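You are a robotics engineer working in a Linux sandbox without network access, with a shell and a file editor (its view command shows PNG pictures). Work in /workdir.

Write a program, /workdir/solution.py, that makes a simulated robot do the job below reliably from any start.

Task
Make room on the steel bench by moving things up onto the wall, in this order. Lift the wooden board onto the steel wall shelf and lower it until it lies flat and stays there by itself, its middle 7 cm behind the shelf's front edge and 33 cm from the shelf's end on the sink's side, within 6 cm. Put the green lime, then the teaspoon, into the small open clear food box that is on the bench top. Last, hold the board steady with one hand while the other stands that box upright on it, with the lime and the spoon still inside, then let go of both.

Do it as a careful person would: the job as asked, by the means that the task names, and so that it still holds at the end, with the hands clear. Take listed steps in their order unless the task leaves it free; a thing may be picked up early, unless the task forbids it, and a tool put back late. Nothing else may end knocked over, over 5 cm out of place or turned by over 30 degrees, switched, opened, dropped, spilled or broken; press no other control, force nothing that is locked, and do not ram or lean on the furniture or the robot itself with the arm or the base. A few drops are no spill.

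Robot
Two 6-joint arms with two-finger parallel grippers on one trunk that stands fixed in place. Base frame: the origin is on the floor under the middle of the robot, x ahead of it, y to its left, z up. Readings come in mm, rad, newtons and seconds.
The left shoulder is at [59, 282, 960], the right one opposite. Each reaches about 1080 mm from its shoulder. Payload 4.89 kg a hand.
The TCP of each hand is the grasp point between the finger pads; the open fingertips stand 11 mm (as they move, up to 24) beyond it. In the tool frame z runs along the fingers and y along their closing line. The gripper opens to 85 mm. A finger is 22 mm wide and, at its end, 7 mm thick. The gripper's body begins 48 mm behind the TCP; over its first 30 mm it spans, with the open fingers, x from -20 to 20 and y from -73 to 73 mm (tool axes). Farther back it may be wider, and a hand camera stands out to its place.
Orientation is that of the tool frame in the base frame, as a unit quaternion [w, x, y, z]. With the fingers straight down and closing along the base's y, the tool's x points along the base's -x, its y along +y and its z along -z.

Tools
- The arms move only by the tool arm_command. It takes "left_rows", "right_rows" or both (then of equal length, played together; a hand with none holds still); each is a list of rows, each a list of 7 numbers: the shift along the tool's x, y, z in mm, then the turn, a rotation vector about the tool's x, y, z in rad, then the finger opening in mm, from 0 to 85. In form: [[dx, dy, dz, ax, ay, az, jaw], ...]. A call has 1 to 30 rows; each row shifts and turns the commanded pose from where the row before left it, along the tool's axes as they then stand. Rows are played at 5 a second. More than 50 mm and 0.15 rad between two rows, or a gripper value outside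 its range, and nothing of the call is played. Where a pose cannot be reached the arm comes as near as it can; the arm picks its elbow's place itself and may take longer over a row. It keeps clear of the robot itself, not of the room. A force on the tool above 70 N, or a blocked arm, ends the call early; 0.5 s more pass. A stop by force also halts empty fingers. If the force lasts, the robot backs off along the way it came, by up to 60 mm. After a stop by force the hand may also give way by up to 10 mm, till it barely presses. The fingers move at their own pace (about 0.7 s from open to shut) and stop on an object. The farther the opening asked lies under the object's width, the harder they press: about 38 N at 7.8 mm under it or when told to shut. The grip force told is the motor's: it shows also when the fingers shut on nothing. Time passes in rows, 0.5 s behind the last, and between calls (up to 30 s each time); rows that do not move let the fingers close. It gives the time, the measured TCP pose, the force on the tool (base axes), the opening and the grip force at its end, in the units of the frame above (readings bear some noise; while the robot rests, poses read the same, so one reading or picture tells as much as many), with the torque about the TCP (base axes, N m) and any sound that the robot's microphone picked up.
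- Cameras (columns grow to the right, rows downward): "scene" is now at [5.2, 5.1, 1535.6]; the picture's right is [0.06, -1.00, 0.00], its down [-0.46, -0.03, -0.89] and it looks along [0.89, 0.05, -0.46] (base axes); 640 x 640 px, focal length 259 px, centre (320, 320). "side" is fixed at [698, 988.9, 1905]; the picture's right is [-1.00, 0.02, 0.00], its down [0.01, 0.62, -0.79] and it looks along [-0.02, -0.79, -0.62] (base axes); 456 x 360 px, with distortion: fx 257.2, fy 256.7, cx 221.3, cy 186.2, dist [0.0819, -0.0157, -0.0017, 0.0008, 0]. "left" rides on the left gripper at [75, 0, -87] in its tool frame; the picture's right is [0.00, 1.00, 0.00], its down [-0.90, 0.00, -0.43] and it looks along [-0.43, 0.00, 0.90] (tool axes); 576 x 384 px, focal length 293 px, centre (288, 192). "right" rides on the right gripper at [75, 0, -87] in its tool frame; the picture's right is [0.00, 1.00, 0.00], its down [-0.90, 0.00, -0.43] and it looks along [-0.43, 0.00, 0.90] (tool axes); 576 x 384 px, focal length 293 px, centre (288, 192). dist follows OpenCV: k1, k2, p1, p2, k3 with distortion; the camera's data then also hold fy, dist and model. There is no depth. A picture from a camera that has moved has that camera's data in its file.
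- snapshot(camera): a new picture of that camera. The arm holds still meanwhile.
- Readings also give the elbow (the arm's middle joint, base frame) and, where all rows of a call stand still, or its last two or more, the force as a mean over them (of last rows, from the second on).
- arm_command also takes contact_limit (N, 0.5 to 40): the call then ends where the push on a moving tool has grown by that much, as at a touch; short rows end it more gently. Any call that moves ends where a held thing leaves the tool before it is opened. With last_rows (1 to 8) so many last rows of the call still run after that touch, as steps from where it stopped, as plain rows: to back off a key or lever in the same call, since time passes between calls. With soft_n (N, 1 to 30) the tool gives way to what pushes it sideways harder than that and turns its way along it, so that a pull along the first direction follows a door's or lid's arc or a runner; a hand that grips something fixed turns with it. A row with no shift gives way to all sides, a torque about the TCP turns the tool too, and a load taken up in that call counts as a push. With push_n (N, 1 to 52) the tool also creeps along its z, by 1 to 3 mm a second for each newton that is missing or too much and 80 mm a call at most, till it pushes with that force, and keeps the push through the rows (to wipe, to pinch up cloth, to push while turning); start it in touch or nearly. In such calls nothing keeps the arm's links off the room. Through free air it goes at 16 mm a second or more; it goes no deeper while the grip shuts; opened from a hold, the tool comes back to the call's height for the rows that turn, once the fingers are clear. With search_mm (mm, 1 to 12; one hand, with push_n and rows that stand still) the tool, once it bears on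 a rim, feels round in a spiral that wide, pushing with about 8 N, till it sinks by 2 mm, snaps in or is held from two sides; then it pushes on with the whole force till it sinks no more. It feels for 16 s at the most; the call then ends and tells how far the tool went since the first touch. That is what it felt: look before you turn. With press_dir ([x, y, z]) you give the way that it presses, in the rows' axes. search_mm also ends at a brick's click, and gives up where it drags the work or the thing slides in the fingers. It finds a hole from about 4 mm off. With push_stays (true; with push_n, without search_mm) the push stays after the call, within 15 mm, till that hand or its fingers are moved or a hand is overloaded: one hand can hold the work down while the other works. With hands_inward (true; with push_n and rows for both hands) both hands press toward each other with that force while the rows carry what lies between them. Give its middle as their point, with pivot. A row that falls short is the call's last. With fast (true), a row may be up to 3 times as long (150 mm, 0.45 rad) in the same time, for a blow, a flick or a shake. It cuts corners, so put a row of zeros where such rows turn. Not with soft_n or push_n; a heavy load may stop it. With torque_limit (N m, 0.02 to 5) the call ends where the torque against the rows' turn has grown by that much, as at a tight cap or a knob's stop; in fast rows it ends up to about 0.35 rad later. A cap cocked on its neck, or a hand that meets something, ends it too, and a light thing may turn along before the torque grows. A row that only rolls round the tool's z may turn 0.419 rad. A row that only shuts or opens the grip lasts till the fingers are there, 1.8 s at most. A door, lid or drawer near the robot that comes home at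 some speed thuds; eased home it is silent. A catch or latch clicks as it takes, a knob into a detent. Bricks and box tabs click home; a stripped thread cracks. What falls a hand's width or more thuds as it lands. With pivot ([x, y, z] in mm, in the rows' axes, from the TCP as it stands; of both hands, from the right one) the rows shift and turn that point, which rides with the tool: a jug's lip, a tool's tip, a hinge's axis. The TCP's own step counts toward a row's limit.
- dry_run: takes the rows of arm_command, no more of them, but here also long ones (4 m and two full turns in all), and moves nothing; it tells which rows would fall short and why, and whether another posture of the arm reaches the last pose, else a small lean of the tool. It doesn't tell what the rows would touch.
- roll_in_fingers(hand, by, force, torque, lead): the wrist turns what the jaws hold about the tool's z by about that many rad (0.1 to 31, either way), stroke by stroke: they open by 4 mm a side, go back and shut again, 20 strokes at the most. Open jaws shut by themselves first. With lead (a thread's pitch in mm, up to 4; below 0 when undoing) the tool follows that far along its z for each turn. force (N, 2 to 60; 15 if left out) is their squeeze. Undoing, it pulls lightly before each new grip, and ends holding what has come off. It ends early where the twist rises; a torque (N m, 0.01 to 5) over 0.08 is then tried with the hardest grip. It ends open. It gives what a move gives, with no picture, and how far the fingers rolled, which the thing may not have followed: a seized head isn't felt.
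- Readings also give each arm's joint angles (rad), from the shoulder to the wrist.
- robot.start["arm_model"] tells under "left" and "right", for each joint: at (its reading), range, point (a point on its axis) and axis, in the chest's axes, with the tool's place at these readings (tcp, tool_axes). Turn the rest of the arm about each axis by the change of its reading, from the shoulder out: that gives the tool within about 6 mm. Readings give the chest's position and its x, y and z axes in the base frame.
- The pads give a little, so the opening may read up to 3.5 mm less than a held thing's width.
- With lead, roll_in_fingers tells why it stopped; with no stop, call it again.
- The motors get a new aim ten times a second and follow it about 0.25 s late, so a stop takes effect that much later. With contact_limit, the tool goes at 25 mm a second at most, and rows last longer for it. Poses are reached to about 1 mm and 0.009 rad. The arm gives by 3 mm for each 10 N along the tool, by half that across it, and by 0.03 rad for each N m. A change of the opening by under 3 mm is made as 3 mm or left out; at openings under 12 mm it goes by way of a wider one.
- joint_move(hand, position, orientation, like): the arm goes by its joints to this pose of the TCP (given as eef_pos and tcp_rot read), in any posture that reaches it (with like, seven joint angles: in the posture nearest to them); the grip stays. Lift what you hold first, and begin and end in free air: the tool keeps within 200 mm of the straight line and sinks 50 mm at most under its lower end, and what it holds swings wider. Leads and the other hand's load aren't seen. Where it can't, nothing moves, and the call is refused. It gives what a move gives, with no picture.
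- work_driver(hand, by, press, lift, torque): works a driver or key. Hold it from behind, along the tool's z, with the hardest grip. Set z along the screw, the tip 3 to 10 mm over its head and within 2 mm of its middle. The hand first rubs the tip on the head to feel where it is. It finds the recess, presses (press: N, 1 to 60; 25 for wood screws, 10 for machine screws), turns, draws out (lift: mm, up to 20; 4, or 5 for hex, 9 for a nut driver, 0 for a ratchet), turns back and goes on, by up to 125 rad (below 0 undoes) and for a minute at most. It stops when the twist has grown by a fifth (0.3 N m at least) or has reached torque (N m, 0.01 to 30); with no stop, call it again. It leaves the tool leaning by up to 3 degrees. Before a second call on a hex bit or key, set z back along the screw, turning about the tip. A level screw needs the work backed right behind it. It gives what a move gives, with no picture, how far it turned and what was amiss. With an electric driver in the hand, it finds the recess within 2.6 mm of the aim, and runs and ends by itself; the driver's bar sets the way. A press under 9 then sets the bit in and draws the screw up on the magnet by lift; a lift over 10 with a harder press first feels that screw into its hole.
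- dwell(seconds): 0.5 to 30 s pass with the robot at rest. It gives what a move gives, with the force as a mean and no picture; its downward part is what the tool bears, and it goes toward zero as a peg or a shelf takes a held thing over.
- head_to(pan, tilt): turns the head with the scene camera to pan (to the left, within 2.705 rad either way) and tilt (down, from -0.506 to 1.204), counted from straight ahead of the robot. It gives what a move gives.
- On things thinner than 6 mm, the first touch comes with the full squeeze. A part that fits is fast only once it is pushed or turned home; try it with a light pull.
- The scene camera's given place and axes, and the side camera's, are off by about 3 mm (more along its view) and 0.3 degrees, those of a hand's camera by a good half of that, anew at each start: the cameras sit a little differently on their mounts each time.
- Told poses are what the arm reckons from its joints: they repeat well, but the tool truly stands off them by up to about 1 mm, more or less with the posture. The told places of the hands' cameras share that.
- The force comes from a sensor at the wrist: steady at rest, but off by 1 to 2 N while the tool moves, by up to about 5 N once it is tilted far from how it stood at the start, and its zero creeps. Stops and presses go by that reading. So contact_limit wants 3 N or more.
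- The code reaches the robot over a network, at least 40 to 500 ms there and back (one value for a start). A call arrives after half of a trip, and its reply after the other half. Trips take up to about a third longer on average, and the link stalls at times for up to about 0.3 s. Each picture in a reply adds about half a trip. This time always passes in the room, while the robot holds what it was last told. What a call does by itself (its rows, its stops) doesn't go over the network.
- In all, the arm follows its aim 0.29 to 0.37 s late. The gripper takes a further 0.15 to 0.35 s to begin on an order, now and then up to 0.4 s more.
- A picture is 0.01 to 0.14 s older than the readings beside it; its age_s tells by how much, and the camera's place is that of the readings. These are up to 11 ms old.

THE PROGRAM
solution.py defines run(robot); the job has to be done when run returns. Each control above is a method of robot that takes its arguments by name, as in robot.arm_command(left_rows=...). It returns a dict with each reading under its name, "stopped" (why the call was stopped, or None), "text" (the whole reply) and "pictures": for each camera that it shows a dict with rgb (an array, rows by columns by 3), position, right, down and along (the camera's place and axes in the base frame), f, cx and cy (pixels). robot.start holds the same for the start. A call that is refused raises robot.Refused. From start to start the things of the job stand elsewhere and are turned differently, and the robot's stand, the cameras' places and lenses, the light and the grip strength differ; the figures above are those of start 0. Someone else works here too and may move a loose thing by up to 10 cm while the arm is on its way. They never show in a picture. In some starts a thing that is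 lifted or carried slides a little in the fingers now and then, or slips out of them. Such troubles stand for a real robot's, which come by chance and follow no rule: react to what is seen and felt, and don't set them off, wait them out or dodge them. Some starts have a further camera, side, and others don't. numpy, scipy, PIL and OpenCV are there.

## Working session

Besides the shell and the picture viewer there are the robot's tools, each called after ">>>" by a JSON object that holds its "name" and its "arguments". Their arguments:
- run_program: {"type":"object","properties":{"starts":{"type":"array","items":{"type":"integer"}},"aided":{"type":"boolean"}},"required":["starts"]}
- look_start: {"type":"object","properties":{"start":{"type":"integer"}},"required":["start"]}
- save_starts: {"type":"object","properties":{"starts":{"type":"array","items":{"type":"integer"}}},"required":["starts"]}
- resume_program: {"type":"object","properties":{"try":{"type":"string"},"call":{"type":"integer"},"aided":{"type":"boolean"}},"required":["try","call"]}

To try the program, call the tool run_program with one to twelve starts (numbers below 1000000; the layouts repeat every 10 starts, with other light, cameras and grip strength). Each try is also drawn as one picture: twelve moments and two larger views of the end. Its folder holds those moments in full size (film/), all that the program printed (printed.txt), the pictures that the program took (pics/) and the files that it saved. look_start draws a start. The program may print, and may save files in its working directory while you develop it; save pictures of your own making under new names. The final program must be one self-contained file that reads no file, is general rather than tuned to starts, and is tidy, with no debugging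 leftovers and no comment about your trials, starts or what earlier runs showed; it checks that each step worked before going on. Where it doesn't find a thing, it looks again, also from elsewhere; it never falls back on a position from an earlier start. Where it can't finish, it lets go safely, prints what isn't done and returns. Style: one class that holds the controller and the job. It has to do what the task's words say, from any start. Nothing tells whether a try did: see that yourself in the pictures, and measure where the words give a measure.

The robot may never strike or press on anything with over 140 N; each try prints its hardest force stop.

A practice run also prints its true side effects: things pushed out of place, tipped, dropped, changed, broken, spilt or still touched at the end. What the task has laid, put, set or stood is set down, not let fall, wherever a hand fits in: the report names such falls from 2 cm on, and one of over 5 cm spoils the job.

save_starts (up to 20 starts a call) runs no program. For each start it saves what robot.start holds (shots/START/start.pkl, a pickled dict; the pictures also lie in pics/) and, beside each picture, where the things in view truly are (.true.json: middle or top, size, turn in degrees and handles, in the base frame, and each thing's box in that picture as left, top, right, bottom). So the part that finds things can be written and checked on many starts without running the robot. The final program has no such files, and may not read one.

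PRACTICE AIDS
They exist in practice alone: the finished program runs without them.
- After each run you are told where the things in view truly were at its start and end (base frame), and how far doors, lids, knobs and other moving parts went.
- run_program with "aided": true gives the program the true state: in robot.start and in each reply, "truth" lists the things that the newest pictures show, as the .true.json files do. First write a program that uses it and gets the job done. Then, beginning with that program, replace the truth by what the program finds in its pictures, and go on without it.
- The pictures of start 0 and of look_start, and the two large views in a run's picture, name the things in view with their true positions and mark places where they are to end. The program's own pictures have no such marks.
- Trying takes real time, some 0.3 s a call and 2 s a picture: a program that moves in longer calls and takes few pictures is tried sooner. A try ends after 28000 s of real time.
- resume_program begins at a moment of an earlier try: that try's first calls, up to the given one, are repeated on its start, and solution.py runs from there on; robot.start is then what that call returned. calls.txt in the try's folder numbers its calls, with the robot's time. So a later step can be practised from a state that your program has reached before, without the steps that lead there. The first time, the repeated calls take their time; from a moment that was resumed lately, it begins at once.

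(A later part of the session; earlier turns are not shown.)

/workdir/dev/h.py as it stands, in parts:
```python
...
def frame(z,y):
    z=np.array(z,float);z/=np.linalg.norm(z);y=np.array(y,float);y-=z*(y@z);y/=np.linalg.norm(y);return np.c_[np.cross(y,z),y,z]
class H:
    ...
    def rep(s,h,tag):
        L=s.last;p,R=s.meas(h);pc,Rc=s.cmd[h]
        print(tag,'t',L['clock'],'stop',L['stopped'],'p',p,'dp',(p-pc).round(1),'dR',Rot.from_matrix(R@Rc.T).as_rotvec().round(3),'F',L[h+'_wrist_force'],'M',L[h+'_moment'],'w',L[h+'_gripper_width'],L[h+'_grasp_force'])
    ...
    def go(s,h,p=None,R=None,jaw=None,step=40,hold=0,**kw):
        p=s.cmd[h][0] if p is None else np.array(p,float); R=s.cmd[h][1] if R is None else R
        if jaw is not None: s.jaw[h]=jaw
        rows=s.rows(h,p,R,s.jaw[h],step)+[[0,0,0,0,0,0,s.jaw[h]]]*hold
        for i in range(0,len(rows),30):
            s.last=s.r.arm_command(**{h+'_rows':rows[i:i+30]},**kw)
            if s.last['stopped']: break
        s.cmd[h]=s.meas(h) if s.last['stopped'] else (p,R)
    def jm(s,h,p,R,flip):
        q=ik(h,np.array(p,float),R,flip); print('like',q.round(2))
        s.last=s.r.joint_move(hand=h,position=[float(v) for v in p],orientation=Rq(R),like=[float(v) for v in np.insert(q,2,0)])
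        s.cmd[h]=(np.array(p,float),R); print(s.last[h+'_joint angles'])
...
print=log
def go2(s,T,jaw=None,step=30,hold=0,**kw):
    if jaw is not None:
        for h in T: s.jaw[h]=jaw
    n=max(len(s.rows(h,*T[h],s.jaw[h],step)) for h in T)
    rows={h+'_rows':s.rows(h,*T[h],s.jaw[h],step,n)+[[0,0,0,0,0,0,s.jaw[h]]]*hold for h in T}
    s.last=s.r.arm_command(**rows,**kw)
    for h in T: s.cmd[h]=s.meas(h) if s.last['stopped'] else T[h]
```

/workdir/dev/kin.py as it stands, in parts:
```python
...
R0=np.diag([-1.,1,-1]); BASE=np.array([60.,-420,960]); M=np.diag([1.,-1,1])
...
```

>>> {"name": "run_program", "arguments": {"starts": [100,101,102,103,104,105,106,107,108,109], "aided": true}}

```text
start 100: the program ran to its end; ended at 55 s after 30 calls; force stops 0; side effects: none; picture: runs/006_start100/film.png
truly, at the start (base frame, mm): wooden board middle [660.0, -167.0, 911.0], turned 180.0 degrees; wall shelf top top [996.0, 20.0, 1410.0], turned -90.0 degrees; lime middle [663.0, -390.0, 923.0], turned -137.0 degrees; food box middle [675.0, 69.0, 930.0], turned -30.0 degrees; teaspoon middle [651.0, 523.0, 907.0], turned -11.0 degrees; board top [660.0, -167.0, 922.0], turned 180.0 degrees; blender speed dial middle [805.0, 470.0, 985.0], turned to 0.0 degrees (shut 0.0, open 120.0); blender lid middle [898.0, 470.0, 1262.0], turned -90.0 degrees; blender jug middle [898.0, 445.0, 1153.0], turned -90.0 degrees
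truly, at the end (base frame, mm): wooden board middle [660.0, -167.0, 911.0], turned 180.0 degrees; wall shelf top top [996.0, 20.0, 1410.0], turned -90.0 degrees; lime middle [663.0, -390.0, 923.0], turned -137.0 degrees; food box middle [675.0, 69.0, 930.0], turned -30.0 degrees; teaspoon middle [651.0, 523.0, 907.0], turned -11.0 degrees; board top [660.0, -167.0, 922.0], turned 180.0 degrees; blender speed dial middle [805.0, 470.0, 985.0], turned to 0.0 degrees (shut 0.0, open 120.0); blender middle [898.0, 470.0, 975.0], turned -90.0 degrees; blender jug middle [898.0, 445.0, 1153.0], turned -90.0 degrees; blender lid middle [898.0, 470.0, 1262.0], turned -90.0 degrees
truly, parts that move: blender speed dial turns from 0 (shut) to 120 (open) degrees: 0 at the start, 0 to 0 on the way, 0 at the end; blender drive turns from 0 (shut) to 180 (open) degrees: -0 at the start, -0 to -0 on the way, -0 at the end

start 101: the program ran to its end; ended at 51 s after 30 calls; force stops 0; side effects: none; picture: runs/006_start101/film.png
truly, at the start (base frame, mm): wooden board middle [410.0, -117.0, 911.0], turned 180.0 degrees; wall shelf top top [746.0, 70.0, 1410.0], turned -90.0 degrees; lime middle [407.0, -376.0, 923.0], turned -113.0 degrees; food box middle [470.0, 118.0, 930.0], turned 136.0 degrees; teaspoon middle [421.0, 521.0, 907.0], turned -24.0 degrees; board top [410.0, -117.0, 922.0], turned 180.0 degrees; blender lid middle [648.0, 520.0, 1262.0], turned -90.0 degrees; blender jug middle [648.0, 495.0, 1153.0], turned -90.0 degrees; chilli jar middle [698.0, 260.0, 1460.0], turned -69.0 degrees; paprika jar middle [698.0, 330.0, 1460.0], turned -76.0 degrees; pestle middle [675.0, 174.0, 994.0], turned -94.0 degrees; oregano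 jar middle [698.0, 400.0, 1460.0], turned -83.0 degrees; blender drive middle [648.0, 520.0, 1046.0], turned to -0.0 degrees (shut 0.0, open 180.0); lid middle [698.0, 260.0, 1504.0], turned -69.0 degrees; lid middle [698.0, 330.0, 1504.0], turned -76.0 degrees; blender speed dial middle [555.0, 520.0, 985.0], turned to 0.0 degrees (shut 0.0, open 120.0)
truly, at the end (base frame, mm): wooden board middle [410.0, -117.0, 911.0], turned 180.0 degrees; wall shelf top top [746.0, 70.0, 1410.0], turned -90.0 degrees; lime middle [407.0, -376.0, 923.0], turned -113.0 degrees; food box middle [470.0, 118.0, 930.0], turned 136.0 degrees; teaspoon middle [421.0, 521.0, 907.0], turned -24.0 degrees; board top [410.0, -117.0, 922.0], turned 180.0 degrees; blender speed dial middle [555.0, 520.0, 985.0], turned to 0.0 degrees (shut 0.0, open 120.0); blender middle [648.0, 520.0, 975.0], turned -90.0 degrees; blender jug middle [648.0, 495.0, 1153.0], turned -90.0 degrees; blender lid middle [648.0, 520.0, 1262.0], turned -90.0 degrees; pestle middle [675.0, 174.0, 994.0], turned -94.0 degrees; blender cord middle [827.0, 404.0, 915.0]
truly, parts that move: blender drive turns from 0 (shut) to 180 (open) degrees: -0 at the start, -0 to -0 on the way, -0 at the end; blender speed dial turns from 0 (shut) to 120 (open) degrees: 0 at the start, 0 to 0 on the way, 0 at the end

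start 102: the program ran to its end; ended at 35 s after 30 calls; force stops 0; side effects: pressed on bench with the arm or base; picture: runs/006_start102/film.png
truly, at the start (base frame, mm): wooden board middle [360.0, -117.0, 911.0], turned 180.0 degrees; wall shelf top top [696.0, 70.0, 1410.0], turned -90.0 degrees; lime middle [547.0, -421.0, 923.0], turned -88.0 degrees; food box middle [332.0, 157.0, 930.0], turned 75.0 degrees; teaspoon middle [406.0, 460.0, 907.0], turned -75.0 degrees; board top [360.0, -117.0, 922.0], turned 180.0 degrees; blender lid middle [598.0, 520.0, 1262.0], turned -90.0 degrees; blender jug middle [598.0, 495.0, 1153.0], turned -90.0 degrees; chilli jar middle [648.0, 260.0, 1460.0], turned -69.0 degrees; paprika jar middle [648.0, 330.0, 1460.0], turned -76.0 degrees; pestle middle [625.0, 174.0, 994.0], turned -94.0 degrees; blender speed dial middle [505.0, 520.0, 985.0], turned to 0.0 degrees (shut 0.0, open 120.0); oregano jar middle [648.0, 400.0, 1460.0], turned -83.0 degrees; blender drive middle [598.0, 520.0, 1046.0], turned to -0.0 degrees (shut 0.0, open 180.0); lid middle [648.0, 260.0, 1504.0], turned -69.0 degrees; lid middle [648.0, 330.0, 1504.0], turned -76.0 degrees
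truly, at the end (base frame, mm): wooden board middle [360.0, -117.0, 911.0], turned 180.0 degrees; wall shelf top top [696.0, 70.0, 1410.0], turned -90.0 degrees; lime middle [547.0, -421.0, 923.0], turned -88.0 degrees; food box middle [332.0, 157.0, 930.0], turned 75.0 degrees; teaspoon middle [406.0, 460.0, 907.0], turned -75.0 degrees; board top [360.0, -117.0, 922.0], turned 180.0 degrees; blender speed dial middle [505.0, 520.0, 985.0], turned to 0.0 degrees (shut 0.0, open 120.0); blender lid middle [598.0, 520.0, 1262.0], turned -90.0 degrees; blender jug middle [598.0, 495.0, 1153.0], turned -90.0 degrees; blender middle [598.0, 520.0, 975.0], turned -90.0 degrees
truly, parts that move: blender speed dial turns from 0 (shut) to 120 (open) degrees: 0 at the start, 0 to 0 on the way, 0 at the end; blender drive turns from 0 (shut) to 180 (open) degrees: -0 at the start, -0 to -0 on the way, -0 at the end

start 103: the program ran to its end; ended at 58 s after 30 calls; force stops 0; side effects: none; picture: runs/006_start103/film.png
truly, at the start (base frame, mm): wooden board middle [410.0, -67.0, 911.0], turned 180.0 degrees; wall shelf top top [746.0, 120.0, 1410.0], turned -90.0 degrees; lime middle [386.0, -347.0, 923.0], turned -73.0 degrees; food box middle [339.0, 427.0, 930.0], turned -80.0 degrees; teaspoon middle [508.0, 358.0, 907.0], turned 81.0 degrees; board top [410.0, -67.0, 922.0], turned 180.0 degrees; chilli jar middle [698.0, 310.0, 1460.0], turned -69.0 degrees; pestle middle [675.0, 224.0, 994.0], turned -94.0 degrees; paprika jar middle [698.0, 380.0, 1460.0], turned -76.0 degrees; blender lid middle [648.0, 570.0, 1262.0], turned -90.0 degrees; blender jug middle [648.0, 545.0, 1153.0], turned -90.0 degrees; lid middle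 [698.0, 310.0, 1504.0], turned -69.0 degrees; oregano jar middle [698.0, 450.0, 1460.0], turned -83.0 degrees; mortar middle [672.0, 190.0, 945.0], turned -120.0 degrees; lid middle [698.0, 380.0, 1504.0], turned -76.0 degrees; blender drive middle [648.0, 570.0, 1046.0], turned to -0.0 degrees (shut 0.0, open 180.0)
truly, at the end (base frame, mm): wooden board middle [410.0, -67.0, 911.0], turned 180.0 degrees; wall shelf top top [746.0, 120.0, 1410.0], turned -90.0 degrees; lime middle [386.0, -347.0, 923.0], turned -73.0 degrees; food box middle [339.0, 427.0, 930.0], turned -80.0 degrees; teaspoon middle [508.0, 358.0, 907.0], turned 81.0 degrees; board top [410.0, -67.0, 922.0], turned 180.0 degrees; blender speed dial middle [555.0, 570.0, 985.0], turned to 0.0 degrees (shut 0.0, open 120.0); pestle middle [675.0, 224.0, 994.0], turned -94.0 degrees; blender jug middle [648.0, 545.0, 1153.0], turned -90.0 degrees; mortar middle [672.0, 190.0, 945.0], turned -120.0 degrees; blender middle [648.0, 570.0, 975.0], turned -90.0 degrees; blender lid middle [648.0, 570.0, 1262.0], turned -90.0 degrees; blender cord middle [827.0, 454.0, 915.0]; blender plug middle [888.0, 360.0, 1020.0], turned -90.0 degrees
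truly, parts that move: blender drive turns from 0 (shut) to 180 (open) degrees: -0 at the start, -0 to -0 on the way, -0 at the end; blender speed dial turns from 0 (shut) to 120 (open) degrees: 0 at the start, 0 to 0 on the way, 0 at the end

start 104: the program ran to its end; ended at 50 s after 30 calls; force stops 0; side effects: none; picture: runs/006_start104/film.png
truly, at the start (base frame, mm): wooden board middle [410.0, -117.0, 911.0], turned 180.0 degrees; wall shelf top top [746.0, 70.0, 1410.0], turned -90.0 degrees; lime middle [560.0, -446.0, 923.0], turned -57.0 degrees; food box middle [557.0, 372.0, 930.0], turned -177.0 degrees; teaspoon middle [481.0, 157.0, 907.0], turned -129.0 degrees; board top [410.0, -117.0, 922.0], turned 180.0 degrees; blender lid middle [648.0, 520.0, 1262.0], turned -90.0 degrees; blender jug middle [648.0, 495.0, 1153.0], turned -90.0 degrees; chilli jar middle [698.0, 260.0, 1460.0], turned -69.0 degrees; paprika jar middle [698.0, 330.0, 1460.0], turned -76.0 degrees; pestle middle [675.0, 174.0, 994.0], turned -94.0 degrees; oregano jar middle [698.0, 400.0, 1460.0], turned -83.0 degrees; blender drive middle [648.0, 520.0, 1046.0], turned to -0.0 degrees (shut 0.0, open 180.0); lid middle [698.0, 260.0, 1504.0], turned -69.0 degrees; lid middle [698.0, 330.0, 1504.0], turned -76.0 degrees; blender speed dial middle [555.0, 520.0, 985.0], turned to 0.0 degrees (shut 0.0, open 120.0)
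truly, at the end (base frame, mm): wooden board middle [410.0, -117.0, 911.0], turned 180.0 degrees; wall shelf top top [746.0, 70.0, 1410.0], turned -90.0 degrees; lime middle [560.0, -446.0, 923.0], turned -57.0 degrees; food box middle [557.0, 372.0, 930.0], turned -177.0 degrees; teaspoon middle [481.0, 157.0, 907.0], turned -129.0 degrees; board top [410.0, -117.0, 922.0], turned 180.0 degrees; pestle middle [675.0, 174.0, 994.0], turned -94.0 degrees; mortar middle [672.0, 140.0, 945.0], turned -120.0 degrees; lid middle [778.0, -30.0, 1077.0], turned -90.0 degrees; hot sauce bottle middle [778.0, -30.0, 991.0], turned -90.0 degrees; blender speed dial middle [555.0, 520.0, 985.0], turned to 0.0 degrees (shut 0.0, open 120.0); blender jug middle [648.0, 495.0, 1153.0], turned -90.0 degrees; blender middle [648.0, 520.0, 975.0], turned -90.0 degrees; blender cord middle [827.0, 404.0, 915.0]
truly, parts that move: blender drive turns from 0 (shut) to 180 (open) degrees: -0 at the start, -0 to -0 on the way, -0 at the end; blender speed dial turns from 0 (shut) to 120 (open) degrees: 0 at the start, 0 to 0 on the way, 0 at the end

start 105: the program ran to its end; ended at 52 s after 30 calls; force stops 0; side effects: none; picture: runs/006_start105/film.png
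truly, at the start (base frame, mm): wooden board middle [410.0, -117.0, 911.0], turned 180.0 degrees; wall shelf top top [746.0, 70.0, 1410.0], turned -90.0 degrees; lime middle [331.0, -505.0, 923.0], turned 79.0 degrees; food box middle [464.0, 240.0, 930.0], turned 16.0 degrees; teaspoon middle [646.0, 355.0, 907.0], turned 35.0 degrees; board top [410.0, -117.0, 922.0], turned 180.0 degrees; blender lid middle [648.0, 520.0, 1262.0], turned -90.0 degrees; blender jug middle [648.0, 495.0, 1153.0], turned -90.0 degrees; chilli jar middle [698.0, 260.0, 1460.0], turned -69.0 degrees; paprika jar middle [698.0, 330.0, 1460.0], turned -76.0 degrees; pestle middle [675.0, 174.0, 994.0], turned -94.0 degrees; oregano jar middle [698.0, 400.0, 1460.0], turned -83.0 degrees; blender drive middle [648.0, 520.0, 1046.0], turned to -0.0 degrees (shut 0.0, open 180.0); lid middle [698.0, 260.0, 1504.0], turned -69.0 degrees; lid middle [698.0, 330.0, 1504.0], turned -76.0 degrees; blender speed dial middle [555.0, 520.0, 985.0], turned to 0.0 degrees (shut 0.0, open 120.0)
truly, at the end (base frame, mm): wooden board middle [410.0, -117.0, 911.0], turned 180.0 degrees; wall shelf top top [746.0, 70.0, 1410.0], turned -90.0 degrees; lime middle [331.0, -505.0, 923.0], turned 79.0 degrees; food box middle [464.0, 240.0, 930.0], turned 16.0 degrees; teaspoon middle [646.0, 355.0, 907.0], turned 35.0 degrees; board top [410.0, -117.0, 922.0], turned 180.0 degrees; blender speed dial middle [555.0, 520.0, 985.0], turned to 0.0 degrees (shut 0.0, open 120.0); blender jug middle [648.0, 495.0, 1153.0], turned -90.0 degrees; blender middle [648.0, 520.0, 975.0], turned -90.0 degrees; pestle middle [675.0, 174.0, 994.0], turned -94.0 degrees; mortar middle [672.0, 140.0, 945.0], turned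 -120.0 degrees; blender lid middle [648.0, 520.0, 1262.0], turned -90.0 degrees; blender cord middle [827.0, 404.0, 915.0]; blender plug middle [888.0, 310.0, 1020.0], turned -90.0 degrees
truly, parts that move: blender drive turns from 0 (shut) to 180 (open) degrees: -0 at the start, -0 to -0 on the way, -0 at the end; blender speed dial turns from 0 (shut) to 120 (open) degrees: 0 at the start, 0 to 0 on the way, 0 at the end

start 106: the program ran to its end; ended at 55 s after 30 calls; force stops 0; side effects: none; picture: runs/006_start106/film.png
truly, at the start (base frame, mm): wooden board middle [510.0, -117.0, 911.0], turned 180.0 degrees; wall shelf top top [846.0, 70.0, 1410.0], turned -90.0 degrees; lime middle [498.0, -439.0, 923.0], turned 140.0 degrees; food box middle [475.0, 281.0, 930.0], turned 64.0 degrees; teaspoon middle [515.0, 486.0, 907.0], turned 11.0 degrees; board top [510.0, -117.0, 922.0], turned 180.0 degrees; blender lid middle [748.0, 520.0, 1262.0], turned -90.0 degrees; blender jug middle [748.0, 495.0, 1153.0], turned -90.0 degrees; chilli jar middle [798.0, 260.0, 1460.0], turned -69.0 degrees; paprika jar middle [798.0, 330.0, 1460.0], turned -76.0 degrees; blender speed dial middle [655.0, 520.0, 985.0], turned to 0.0 degrees (shut 0.0, open 120.0); pestle middle [775.0, 174.0, 994.0], turned -94.0 degrees; oregano jar middle [798.0, 400.0, 1460.0], turned -83.0 degrees; lid middle [798.0, 260.0, 1504.0], turned -69.0 degrees; lid middle [798.0, 330.0, 1504.0], turned -76.0 degrees; cumin jar middle [798.0, 470.0, 1460.0], turned -90.0 degrees
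truly, at the end (base frame, mm): wooden board middle [510.0, -117.0, 911.0], turned 180.0 degrees; wall shelf top top [846.0, 70.0, 1410.0], turned -90.0 degrees; lime middle [498.0, -439.0, 923.0], turned 140.0 degrees; food box middle [475.0, 281.0, 930.0], turned 64.0 degrees; teaspoon middle [515.0, 486.0, 907.0], turned 11.0 degrees; board top [510.0, -117.0, 922.0], turned 180.0 degrees; blender speed dial middle [655.0, 520.0, 985.0], turned to 0.0 degrees (shut 0.0, open 120.0); blender jug middle [748.0, 495.0, 1153.0], turned -90.0 degrees; blender middle [748.0, 520.0, 975.0], turned -90.0 degrees; blender lid middle [748.0, 520.0, 1262.0], turned -90.0 degrees; pestle middle [775.0, 174.0, 994.0], turned -94.0 degrees; blender cord middle [927.0, 404.0, 915.0]; mortar middle [772.0, 140.0, 945.0], turned -120.0 degrees
truly, parts that move: blender speed dial turns from 0 (shut) to 120 (open) degrees: 0 at the start, 0 to 0 on the way, 0 at the end; blender drive turns from 0 (shut) to 180 (open) degrees: -0 at the start, -0 to -0 on the way, -0 at the end

start 107: the program ran to its end; ended at 53 s after 30 calls; force stops 0; side effects: none; picture: runs/006_start107/film.png
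truly, at the start (base frame, mm): wooden board middle [410.0, -117.0, 911.0], turned 180.0 degrees; wall shelf top top [746.0, 70.0, 1410.0], turned -90.0 degrees; lime middle [566.0, -315.0, 923.0], turned -45.0 degrees; food box middle [476.0, 176.0, 930.0], turned 179.0 degrees; teaspoon middle [490.0, 471.0, 907.0], turned -135.0 degrees; board top [410.0, -117.0, 922.0], turned 180.0 degrees; blender lid middle [648.0, 520.0, 1262.0], turned -90.0 degrees; blender jug middle [648.0, 495.0, 1153.0], turned -90.0 degrees; chilli jar middle [698.0, 260.0, 1460.0], turned -69.0 degrees; paprika jar middle [698.0, 330.0, 1460.0], turned -76.0 degrees; pestle middle [675.0, 174.0, 994.0], turned -94.0 degrees; oregano jar middle [698.0, 400.0, 1460.0], turned -83.0 degrees; blender drive middle [648.0, 520.0, 1046.0], turned to -0.0 degrees (shut 0.0, open 180.0); lid middle [698.0, 260.0, 1504.0], turned -69.0 degrees; lid middle [698.0, 330.0, 1504.0], turned -76.0 degrees; blender speed dial middle [555.0, 520.0, 985.0], turned to 0.0 degrees (shut 0.0, open 120.0)
truly, at the end (base frame, mm): wooden board middle [410.0, -117.0, 911.0], turned 180.0 degrees; wall shelf top top [746.0, 70.0, 1410.0], turned -90.0 degrees; lime middle [566.0, -315.0, 923.0], turned -45.0 degrees; food box middle [476.0, 176.0, 930.0], turned 179.0 degrees; teaspoon middle [490.0, 471.0, 907.0], turned -135.0 degrees; board top [410.0, -117.0, 922.0], turned 180.0 degrees; blender speed dial middle [555.0, 520.0, 985.0], turned to 0.0 degrees (shut 0.0, open 120.0); blender jug middle [648.0, 495.0, 1153.0], turned -90.0 degrees; blender middle [648.0, 520.0, 975.0], turned -90.0 degrees; blender lid middle [648.0, 520.0, 1262.0], turned -90.0 degrees; pestle middle [675.0, 174.0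, 994.0], turned -94.0 degrees; blender cord middle [827.0, 404.0, 915.0]; mortar middle [672.0, 140.0, 945.0], turned -120.0 degrees; blender plug middle [888.0, 310.0, 1020.0], turned -90.0 degrees
truly, parts that move: blender drive turns from 0 (shut) to 180 (open) degrees: -0 at the start, -0 to -0 on the way, -0 at the end; blender speed dial turns from 0 (shut) to 120 (open) degrees: 0 at the start, 0 to 0 on the way, 0 at the end

start 108: the program ran to its end; ended at 54 s after 30 calls; force stops 0; side effects: none; picture: runs/006_start108/film.png
truly, at the start (base frame, mm): wooden board middle [460.0, -117.0, 911.0], turned 180.0 degrees; wall shelf top top [796.0, 70.0, 1410.0], turned -90.0 degrees; lime middle [448.0, -447.0, 923.0], turned -2.0 degrees; food box middle [467.0, 367.0, 930.0], turned -146.0 degrees; teaspoon middle [693.0, 327.0, 907.0], turned 26.0 degrees; board top [460.0, -117.0, 922.0], turned 180.0 degrees; blender lid middle [698.0, 520.0, 1262.0], turned -90.0 degrees; blender jug middle [698.0, 495.0, 1153.0], turned -90.0 degrees; chilli jar middle [748.0, 260.0, 1460.0], turned -69.0 degrees; paprika jar middle [748.0, 330.0, 1460.0], turned -76.0 degrees; pestle middle [725.0, 174.0, 994.0], turned -94.0 degrees; oregano jar middle [748.0, 400.0, 1460.0], turned -83.0 degrees; blender drive middle [698.0, 520.0, 1046.0], turned to -0.0 degrees (shut 0.0, open 180.0); blender speed dial middle [605.0, 520.0, 985.0], turned to 0.0 degrees (shut 0.0, open 120.0); lid middle [748.0, 260.0, 1504.0], turned -69.0 degrees; lid middle [748.0, 330.0, 1504.0], turned -76.0 degrees
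truly, at the end (base frame, mm): wooden board middle [460.0, -117.0, 911.0], turned 180.0 degrees; wall shelf top top [796.0, 70.0, 1410.0], turned -90.0 degrees; lime middle [448.0, -447.0, 923.0], turned -2.0 degrees; food box middle [467.0, 367.0, 930.0], turned -146.0 degrees; teaspoon middle [693.0, 327.0, 907.0], turned 26.0 degrees; board top [460.0, -117.0, 922.0], turned 180.0 degrees; blender speed dial middle [605.0, 520.0, 985.0], turned to 0.0 degrees (shut 0.0, open 120.0); pestle middle [725.0, 174.0, 994.0], turned -94.0 degrees; blender jug middle [698.0, 495.0, 1153.0], turned -90.0 degrees; blender middle [698.0, 520.0, 975.0], turned -90.0 degrees; mortar middle [722.0, 140.0, 945.0], turned -120.0 degrees; blender lid middle [698.0, 520.0, 1262.0], turned -90.0 degrees; blender cord middle [877.0, 404.0, 915.0]; blender plug middle [938.0, 310.0, 1020.0], turned -90.0 degrees
truly, parts that move: blender drive turns from 0 (shut) to 180 (open) degrees: -0 at the start, -0 to -0 on the way, -0 at the end; blender speed dial turns from 0 (shut) to 120 (open) degrees: 0 at the start, 0 to 0 on the way, 0 at the end

start 109: the program ran to its end; ended at 50 s after 30 calls; force stops 0; side effects: none; picture: runs/006_start109/film.png
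truly, at the start (base frame, mm): wooden board middle [610.0, -217.0, 911.0], turned 180.0 degrees; wall shelf top top [946.0, -30.0, 1410.0], turned -90.0 degrees; lime middle [856.0, -431.0, 923.0], turned 59.0 degrees; food box middle [626.0, 183.0, 930.0], turned 37.0 degrees; teaspoon middle [614.0, 433.0, 907.0], turned 53.0 degrees; board top [610.0, -217.0, 922.0], turned 180.0 degrees; blender lid middle [848.0, 420.0, 1262.0], turned -90.0 degrees; blender speed dial middle [755.0, 420.0, 985.0], turned to 0.0 degrees (shut 0.0, open 120.0); blender jug middle [848.0, 395.0, 1153.0], turned -90.0 degrees; blender drive middle [848.0, 420.0, 1046.0], turned to -0.0 degrees (shut 0.0, open 180.0); blender middle [848.0, 420.0, 975.0], turned -90.0 degrees; oregano jar middle [898.0, 300.0, 1460.0], turned -83.0 degrees; paprika jar middle [898.0, 230.0, 1460.0], turned -76.0 degrees
truly, at the end (base frame, mm): wooden board middle [610.0, -217.0, 911.0], turned 180.0 degrees; wall shelf top top [946.0, -30.0, 1410.0], turned -90.0 degrees; lime middle [856.0, -431.0, 923.0], turned 59.0 degrees; food box middle [626.0, 183.0, 930.0], turned 37.0 degrees; teaspoon middle [614.0, 433.0, 907.0], turned 53.0 degrees; board top [610.0, -217.0, 922.0], turned 180.0 degrees; blender speed dial middle [755.0, 420.0, 985.0], turned to 0.0 degrees (shut 0.0, open 120.0); blender middle [848.0, 420.0, 975.0], turned -90.0 degrees; blender jug middle [848.0, 395.0, 1153.0], turned -90.0 degrees; blender lid middle [848.0, 420.0, 1262.0], turned -90.0 degrees; pestle middle [875.0, 74.0, 994.0], turned -94.0 degrees
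truly, parts that move: blender speed dial turns from 0 (shut) to 120 (open) degrees: 0 at the start, 0 to 0 on the way, 0 at the end; blender drive turns from 0 (shut) to 180 (open) degrees: -0 at the start, -0 to -0 on the way, -0 at the end
```

```bash
cd /workdir; cat runs/006_start*/log.txt | tr '\n' ' '; python3 -c "
import pickle, numpy as np, cv2
from PIL import Image
D=pickle.load(open('runs/006_start105/data.pkl','rb'))
o=[D[k]['rgb'] for k in ('l0','l1','shelf_low','shelf_high','food box','teaspoon')]
Image.fromarray(np.vstack([np.hstack(o[0:2]),np.hstack(o[2:4]),np.hstack(o[4:6])])).save('dev/m0.png')
"
```

```text
grip 28.5 30.0 grip 15.6 16.6 grip 26.1 24.2 grip 14.4 15.5 grip 18.9 18.5 grip 33.8 33.6 grip 17.6 23.8 grip 18.5 18.8 grip 26.0 25.7 grip 19.7 29.3 
```

View /workdir/dev/m0.png

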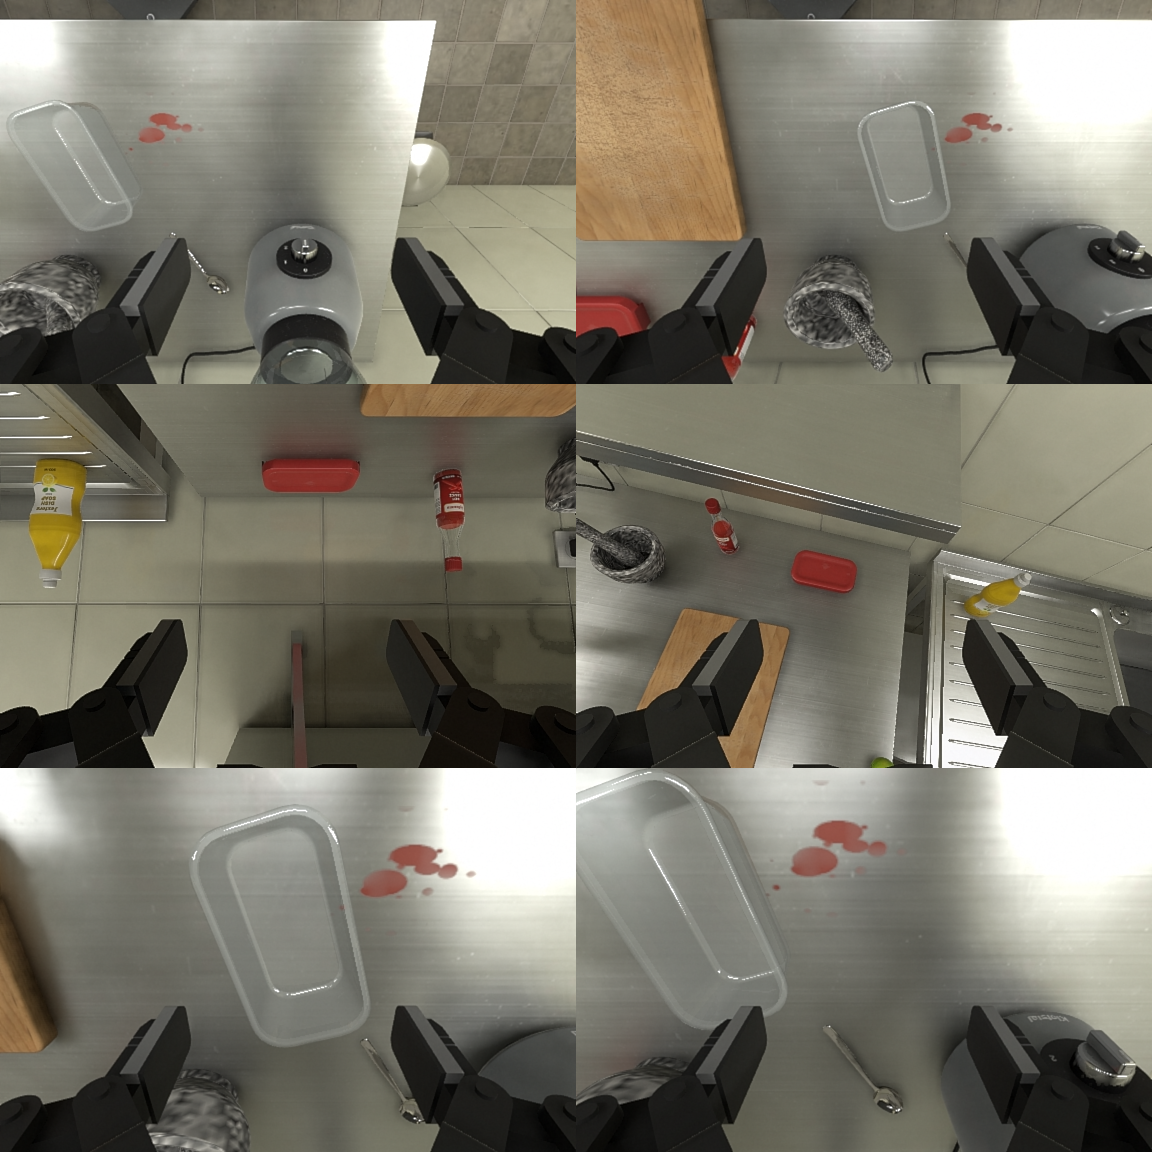

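```bash
cd /workdir; cat > solution.py <<'EOF'
import sys; sys.path.insert(0,'/workdir/dev')
from h import *
def run(robot):
    g=H(robot)
    go2(g,{'left':(np.array([330,282,1230.]),R0),'right':(np.array([330,-282,1230.]),R0)})
    for i in range(3):
        go2(g,dict(g.cmd),jaw=0,hold=8); print('grip',g.last['left_grasp_force'],g.last['right_grasp_force'],g.last['left_gripper_width'])
    c=np.array([t for t in robot.start['truth'] if t['name']=='wooden board'][0]['centre'])
    h='right'; yaw=0.25
    d=np.array([np.cos(yaw),np.sin(yaw),0]); e=c+[-180,-10,0]; R=frame(d,[0,0,1])
    go2(g,dict(g.cmd),jaw=50,hold=3)
    g.go('left',[300,450,1230])
    g.jm(h,e-40*d+[0,0,200],R,True)
    g.go(h,e-40*d); g.rep(h,'pre'); g.go(h,e+36*d,step=15,hold=3); g.rep(h,'in')
    g.go(h,jaw=0,hold=5); g.rep(h,'shut')
    for dz in (15,22,30,40):
        g.go(h,e+36*d+[0,0,dz],step=4,hold=3); g.rep(h,'up')
    g.go(h,e+36*d,step=6,hold=3); g.go(h,jaw=50,hold=3); g.go(h,e-40*d)
EOF
```

```text
(no output)
```

>>> {"name": "run_program", "arguments": {"starts": [101,103], "aided": true}}

```text
start 101: the program crashed; ended at 15 s after 7 calls; force stops 0; side effects: none; picture: runs/007_start101/film.png
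truly, at the start (base frame, mm): wooden board middle [410.0, -117.0, 911.0], turned 180.0 degrees; wall shelf top top [746.0, 70.0, 1410.0], turned -90.0 degrees; lime middle [407.0, -376.0, 923.0], turned -113.0 degrees; food box middle [470.0, 118.0, 930.0], turned 136.0 degrees; teaspoon middle [421.0, 521.0, 907.0], turned -24.0 degrees; board top [410.0, -117.0, 922.0], turned 180.0 degrees; blender lid middle [648.0, 520.0, 1262.0], turned -90.0 degrees; blender jug middle [648.0, 495.0, 1153.0], turned -90.0 degrees; chilli jar middle [698.0, 260.0, 1460.0], turned -69.0 degrees; paprika jar middle [698.0, 330.0, 1460.0], turned -76.0 degrees; pestle middle [675.0, 174.0, 994.0], turned -94.0 degrees; oregano jar middle [698.0, 400.0, 1460.0], turned -83.0 degrees; blender drive middle [648.0, 520.0, 1046.0], turned to -0.0 degrees (shut 0.0, open 180.0); lid middle [698.0, 260.0, 1504.0], turned -69.0 degrees; lid middle [698.0, 330.0, 1504.0], turned -76.0 degrees; blender speed dial middle [555.0, 520.0, 985.0], turned to 0.0 degrees (shut 0.0, open 120.0)
truly, at the end (base frame, mm): wooden board middle [410.0, -117.0, 911.0], turned 180.0 degrees; wall shelf top top [746.0, 70.0, 1410.0], turned -90.0 degrees; lime middle [407.0, -376.0, 923.0], turned -113.0 degrees; food box middle [470.0, 118.0, 930.0], turned 136.0 degrees; teaspoon middle [421.0, 521.0, 907.0], turned -24.0 degrees; board top [410.0, -117.0, 922.0], turned 180.0 degrees; blender lid middle [648.0, 520.0, 1262.0], turned -90.0 degrees; blender speed dial middle [555.0, 520.0, 985.0], turned to 0.0 degrees (shut 0.0, open 120.0); blender jug middle [648.0, 495.0, 1153.0], turned -90.0 degrees; blender drive middle [648.0, 520.0, 1046.0], turned to -0.0 degrees (shut 0.0, open 180.0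); blender middle [648.0, 520.0, 975.0], turned -90.0 degrees
truly, parts that move: blender drive turns from 0 (shut) to 180 (open) degrees: -0 at the start, -0 to -0 on the way, -0 at the end; blender speed dial turns from 0 (shut) to 120 (open) degrees: 0 at the start, 0 to 0 on the way, 0 at the end
Traceback (most recent call last):
  File "solution.py", line 13, in run
    g.jm(h,e-40*d+[0,0,200],R,True)
    ~~~~^^^^^^^^^^^^^^^^^^^^^^^^^^^
  File "/workdir/dev/h.py", line 35, in jm
    s.last=s.r.joint_move(hand=h,position=[float(v) for v in p],orientation=Rq(R),like=[float(v) for v in np.insert(q,2,0)])
           ~~~~~~~~~~~~~~^^^^^^^^^^^^^^^^^^^^^^^^^^^^^^^^^^^^^^^^^^^^^^^^^^^^^^^^^^^^^^^^^^^^^^^^^^^^^^^^^^^^^^^^^^^^^^^^^^^
Refused: it found no way there; nothing moved

start 103: the program crashed; ended at 17 s after 7 calls; force stops 0; side effects: none; picture: runs/007_start103/film.png
truly, at the start (base frame, mm): wooden board middle [410.0, -67.0, 911.0], turned 180.0 degrees; wall shelf top top [746.0, 120.0, 1410.0], turned -90.0 degrees; lime middle [386.0, -347.0, 923.0], turned -73.0 degrees; food box middle [339.0, 427.0, 930.0], turned -80.0 degrees; teaspoon middle [508.0, 358.0, 907.0], turned 81.0 degrees; board top [410.0, -67.0, 922.0], turned 180.0 degrees; chilli jar middle [698.0, 310.0, 1460.0], turned -69.0 degrees; pestle middle [675.0, 224.0, 994.0], turned -94.0 degrees; paprika jar middle [698.0, 380.0, 1460.0], turned -76.0 degrees; blender lid middle [648.0, 570.0, 1262.0], turned -90.0 degrees; blender jug middle [648.0, 545.0, 1153.0], turned -90.0 degrees; lid middle [698.0, 310.0, 1504.0], turned -69.0 degrees; oregano jar middle [698.0, 450.0, 1460.0], turned -83.0 degrees; mortar middle [672.0, 190.0, 945.0],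 turned -120.0 degrees; lid middle [698.0, 380.0, 1504.0], turned -76.0 degrees; blender drive middle [648.0, 570.0, 1046.0], turned to -0.0 degrees (shut 0.0, open 180.0)
truly, at the end (base frame, mm): wooden board middle [410.0, -67.0, 911.0], turned 180.0 degrees; wall shelf top top [746.0, 120.0, 1410.0], turned -90.0 degrees; lime middle [386.0, -347.0, 923.0], turned -73.0 degrees; food box middle [339.0, 427.0, 930.0], turned -80.0 degrees; teaspoon middle [508.0, 358.0, 907.0], turned 81.0 degrees; board top [410.0, -67.0, 922.0], turned 180.0 degrees; blender lid middle [648.0, 570.0, 1262.0], turned -90.0 degrees; blender speed dial middle [555.0, 570.0, 985.0], turned to 0.0 degrees (shut 0.0, open 120.0); blender jug middle [648.0, 545.0, 1153.0], turned -90.0 degrees; blender drive middle [648.0, 570.0, 1046.0], turned to -0.0 degrees (shut 0.0, open 180.0)
truly, parts that move: blender drive turns from 0 (shut) to 180 (open) degrees: -0 at the start, -0 to -0 on the way, -0 at the end; blender speed dial turns from 0 (shut) to 120 (open) degrees: 0 at the start, 0 to 0 on the way, 0 at the end
Traceback (most recent call last):
  File "solution.py", line 13, in run
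    g.jm(h,e-40*d+[0,0,200],R,True)
    ~~~~^^^^^^^^^^^^^^^^^^^^^^^^^^^
  File "/workdir/dev/h.py", line 35, in jm
    s.last=s.r.joint_move(hand=h,position=[float(v) for v in p],orientation=Rq(R),like=[float(v) for v in np.insert(q,2,0)])
           ~~~~~~~~~~~~~~^^^^^^^^^^^^^^^^^^^^^^^^^^^^^^^^^^^^^^^^^^^^^^^^^^^^^^^^^^^^^^^^^^^^^^^^^^^^^^^^^^^^^^^^^^^^^^^^^^^
Refused: it found no way there; nothing moved
```

```bash
cd /workdir; cat runs/007_start*/log.txt | sed -e 's/stop None//; s/ p \[[^]]*\]//; s/dp \[[^]]*\]//; s/dR \[[^]]*\]//; s/ t [0-9.]*//'; cat runs/006_start102/calls.txt | cut -c1-200 | grep -i -B1 'stop\|block' | head
```

```text
grip 16.2 15.2 0.0
grip 16.4 15.3 0.0
grip 15.8 15.3 0.0
like [ 1.43 -0.38  2.33  0.37 -2.75 -1.57]
grip 14.3 16.4 0.0
grip 14.9 15.9 0.0
grip 14.4 15.8 0.0
like [ 1.46 -0.23  2.23  0.43 -2.78 -1.57]
```

```bash
cd /workdir; python3 -c "
import pickle, numpy as np, cv2
from PIL import Image
L=lambda s: pickle.load(open(f'runs/006_start{s}/data.pkl','rb'))
o=[L(s)['head_shelf']['rgb'][230:430] for s in (100,101,103,109)]
o2=[L(s)['shelf_mid']['rgb'] for s in (100,103)]
o2=[np.pad(x,((0,0),(32,32),(0,0))) for x in o2]
Image.fromarray(np.vstack([np.hstack(o[0:2]),np.hstack(o[2:4]),np.hstack(o2)])).save('dev/m0.png')
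"
```

```text
(no output)
```

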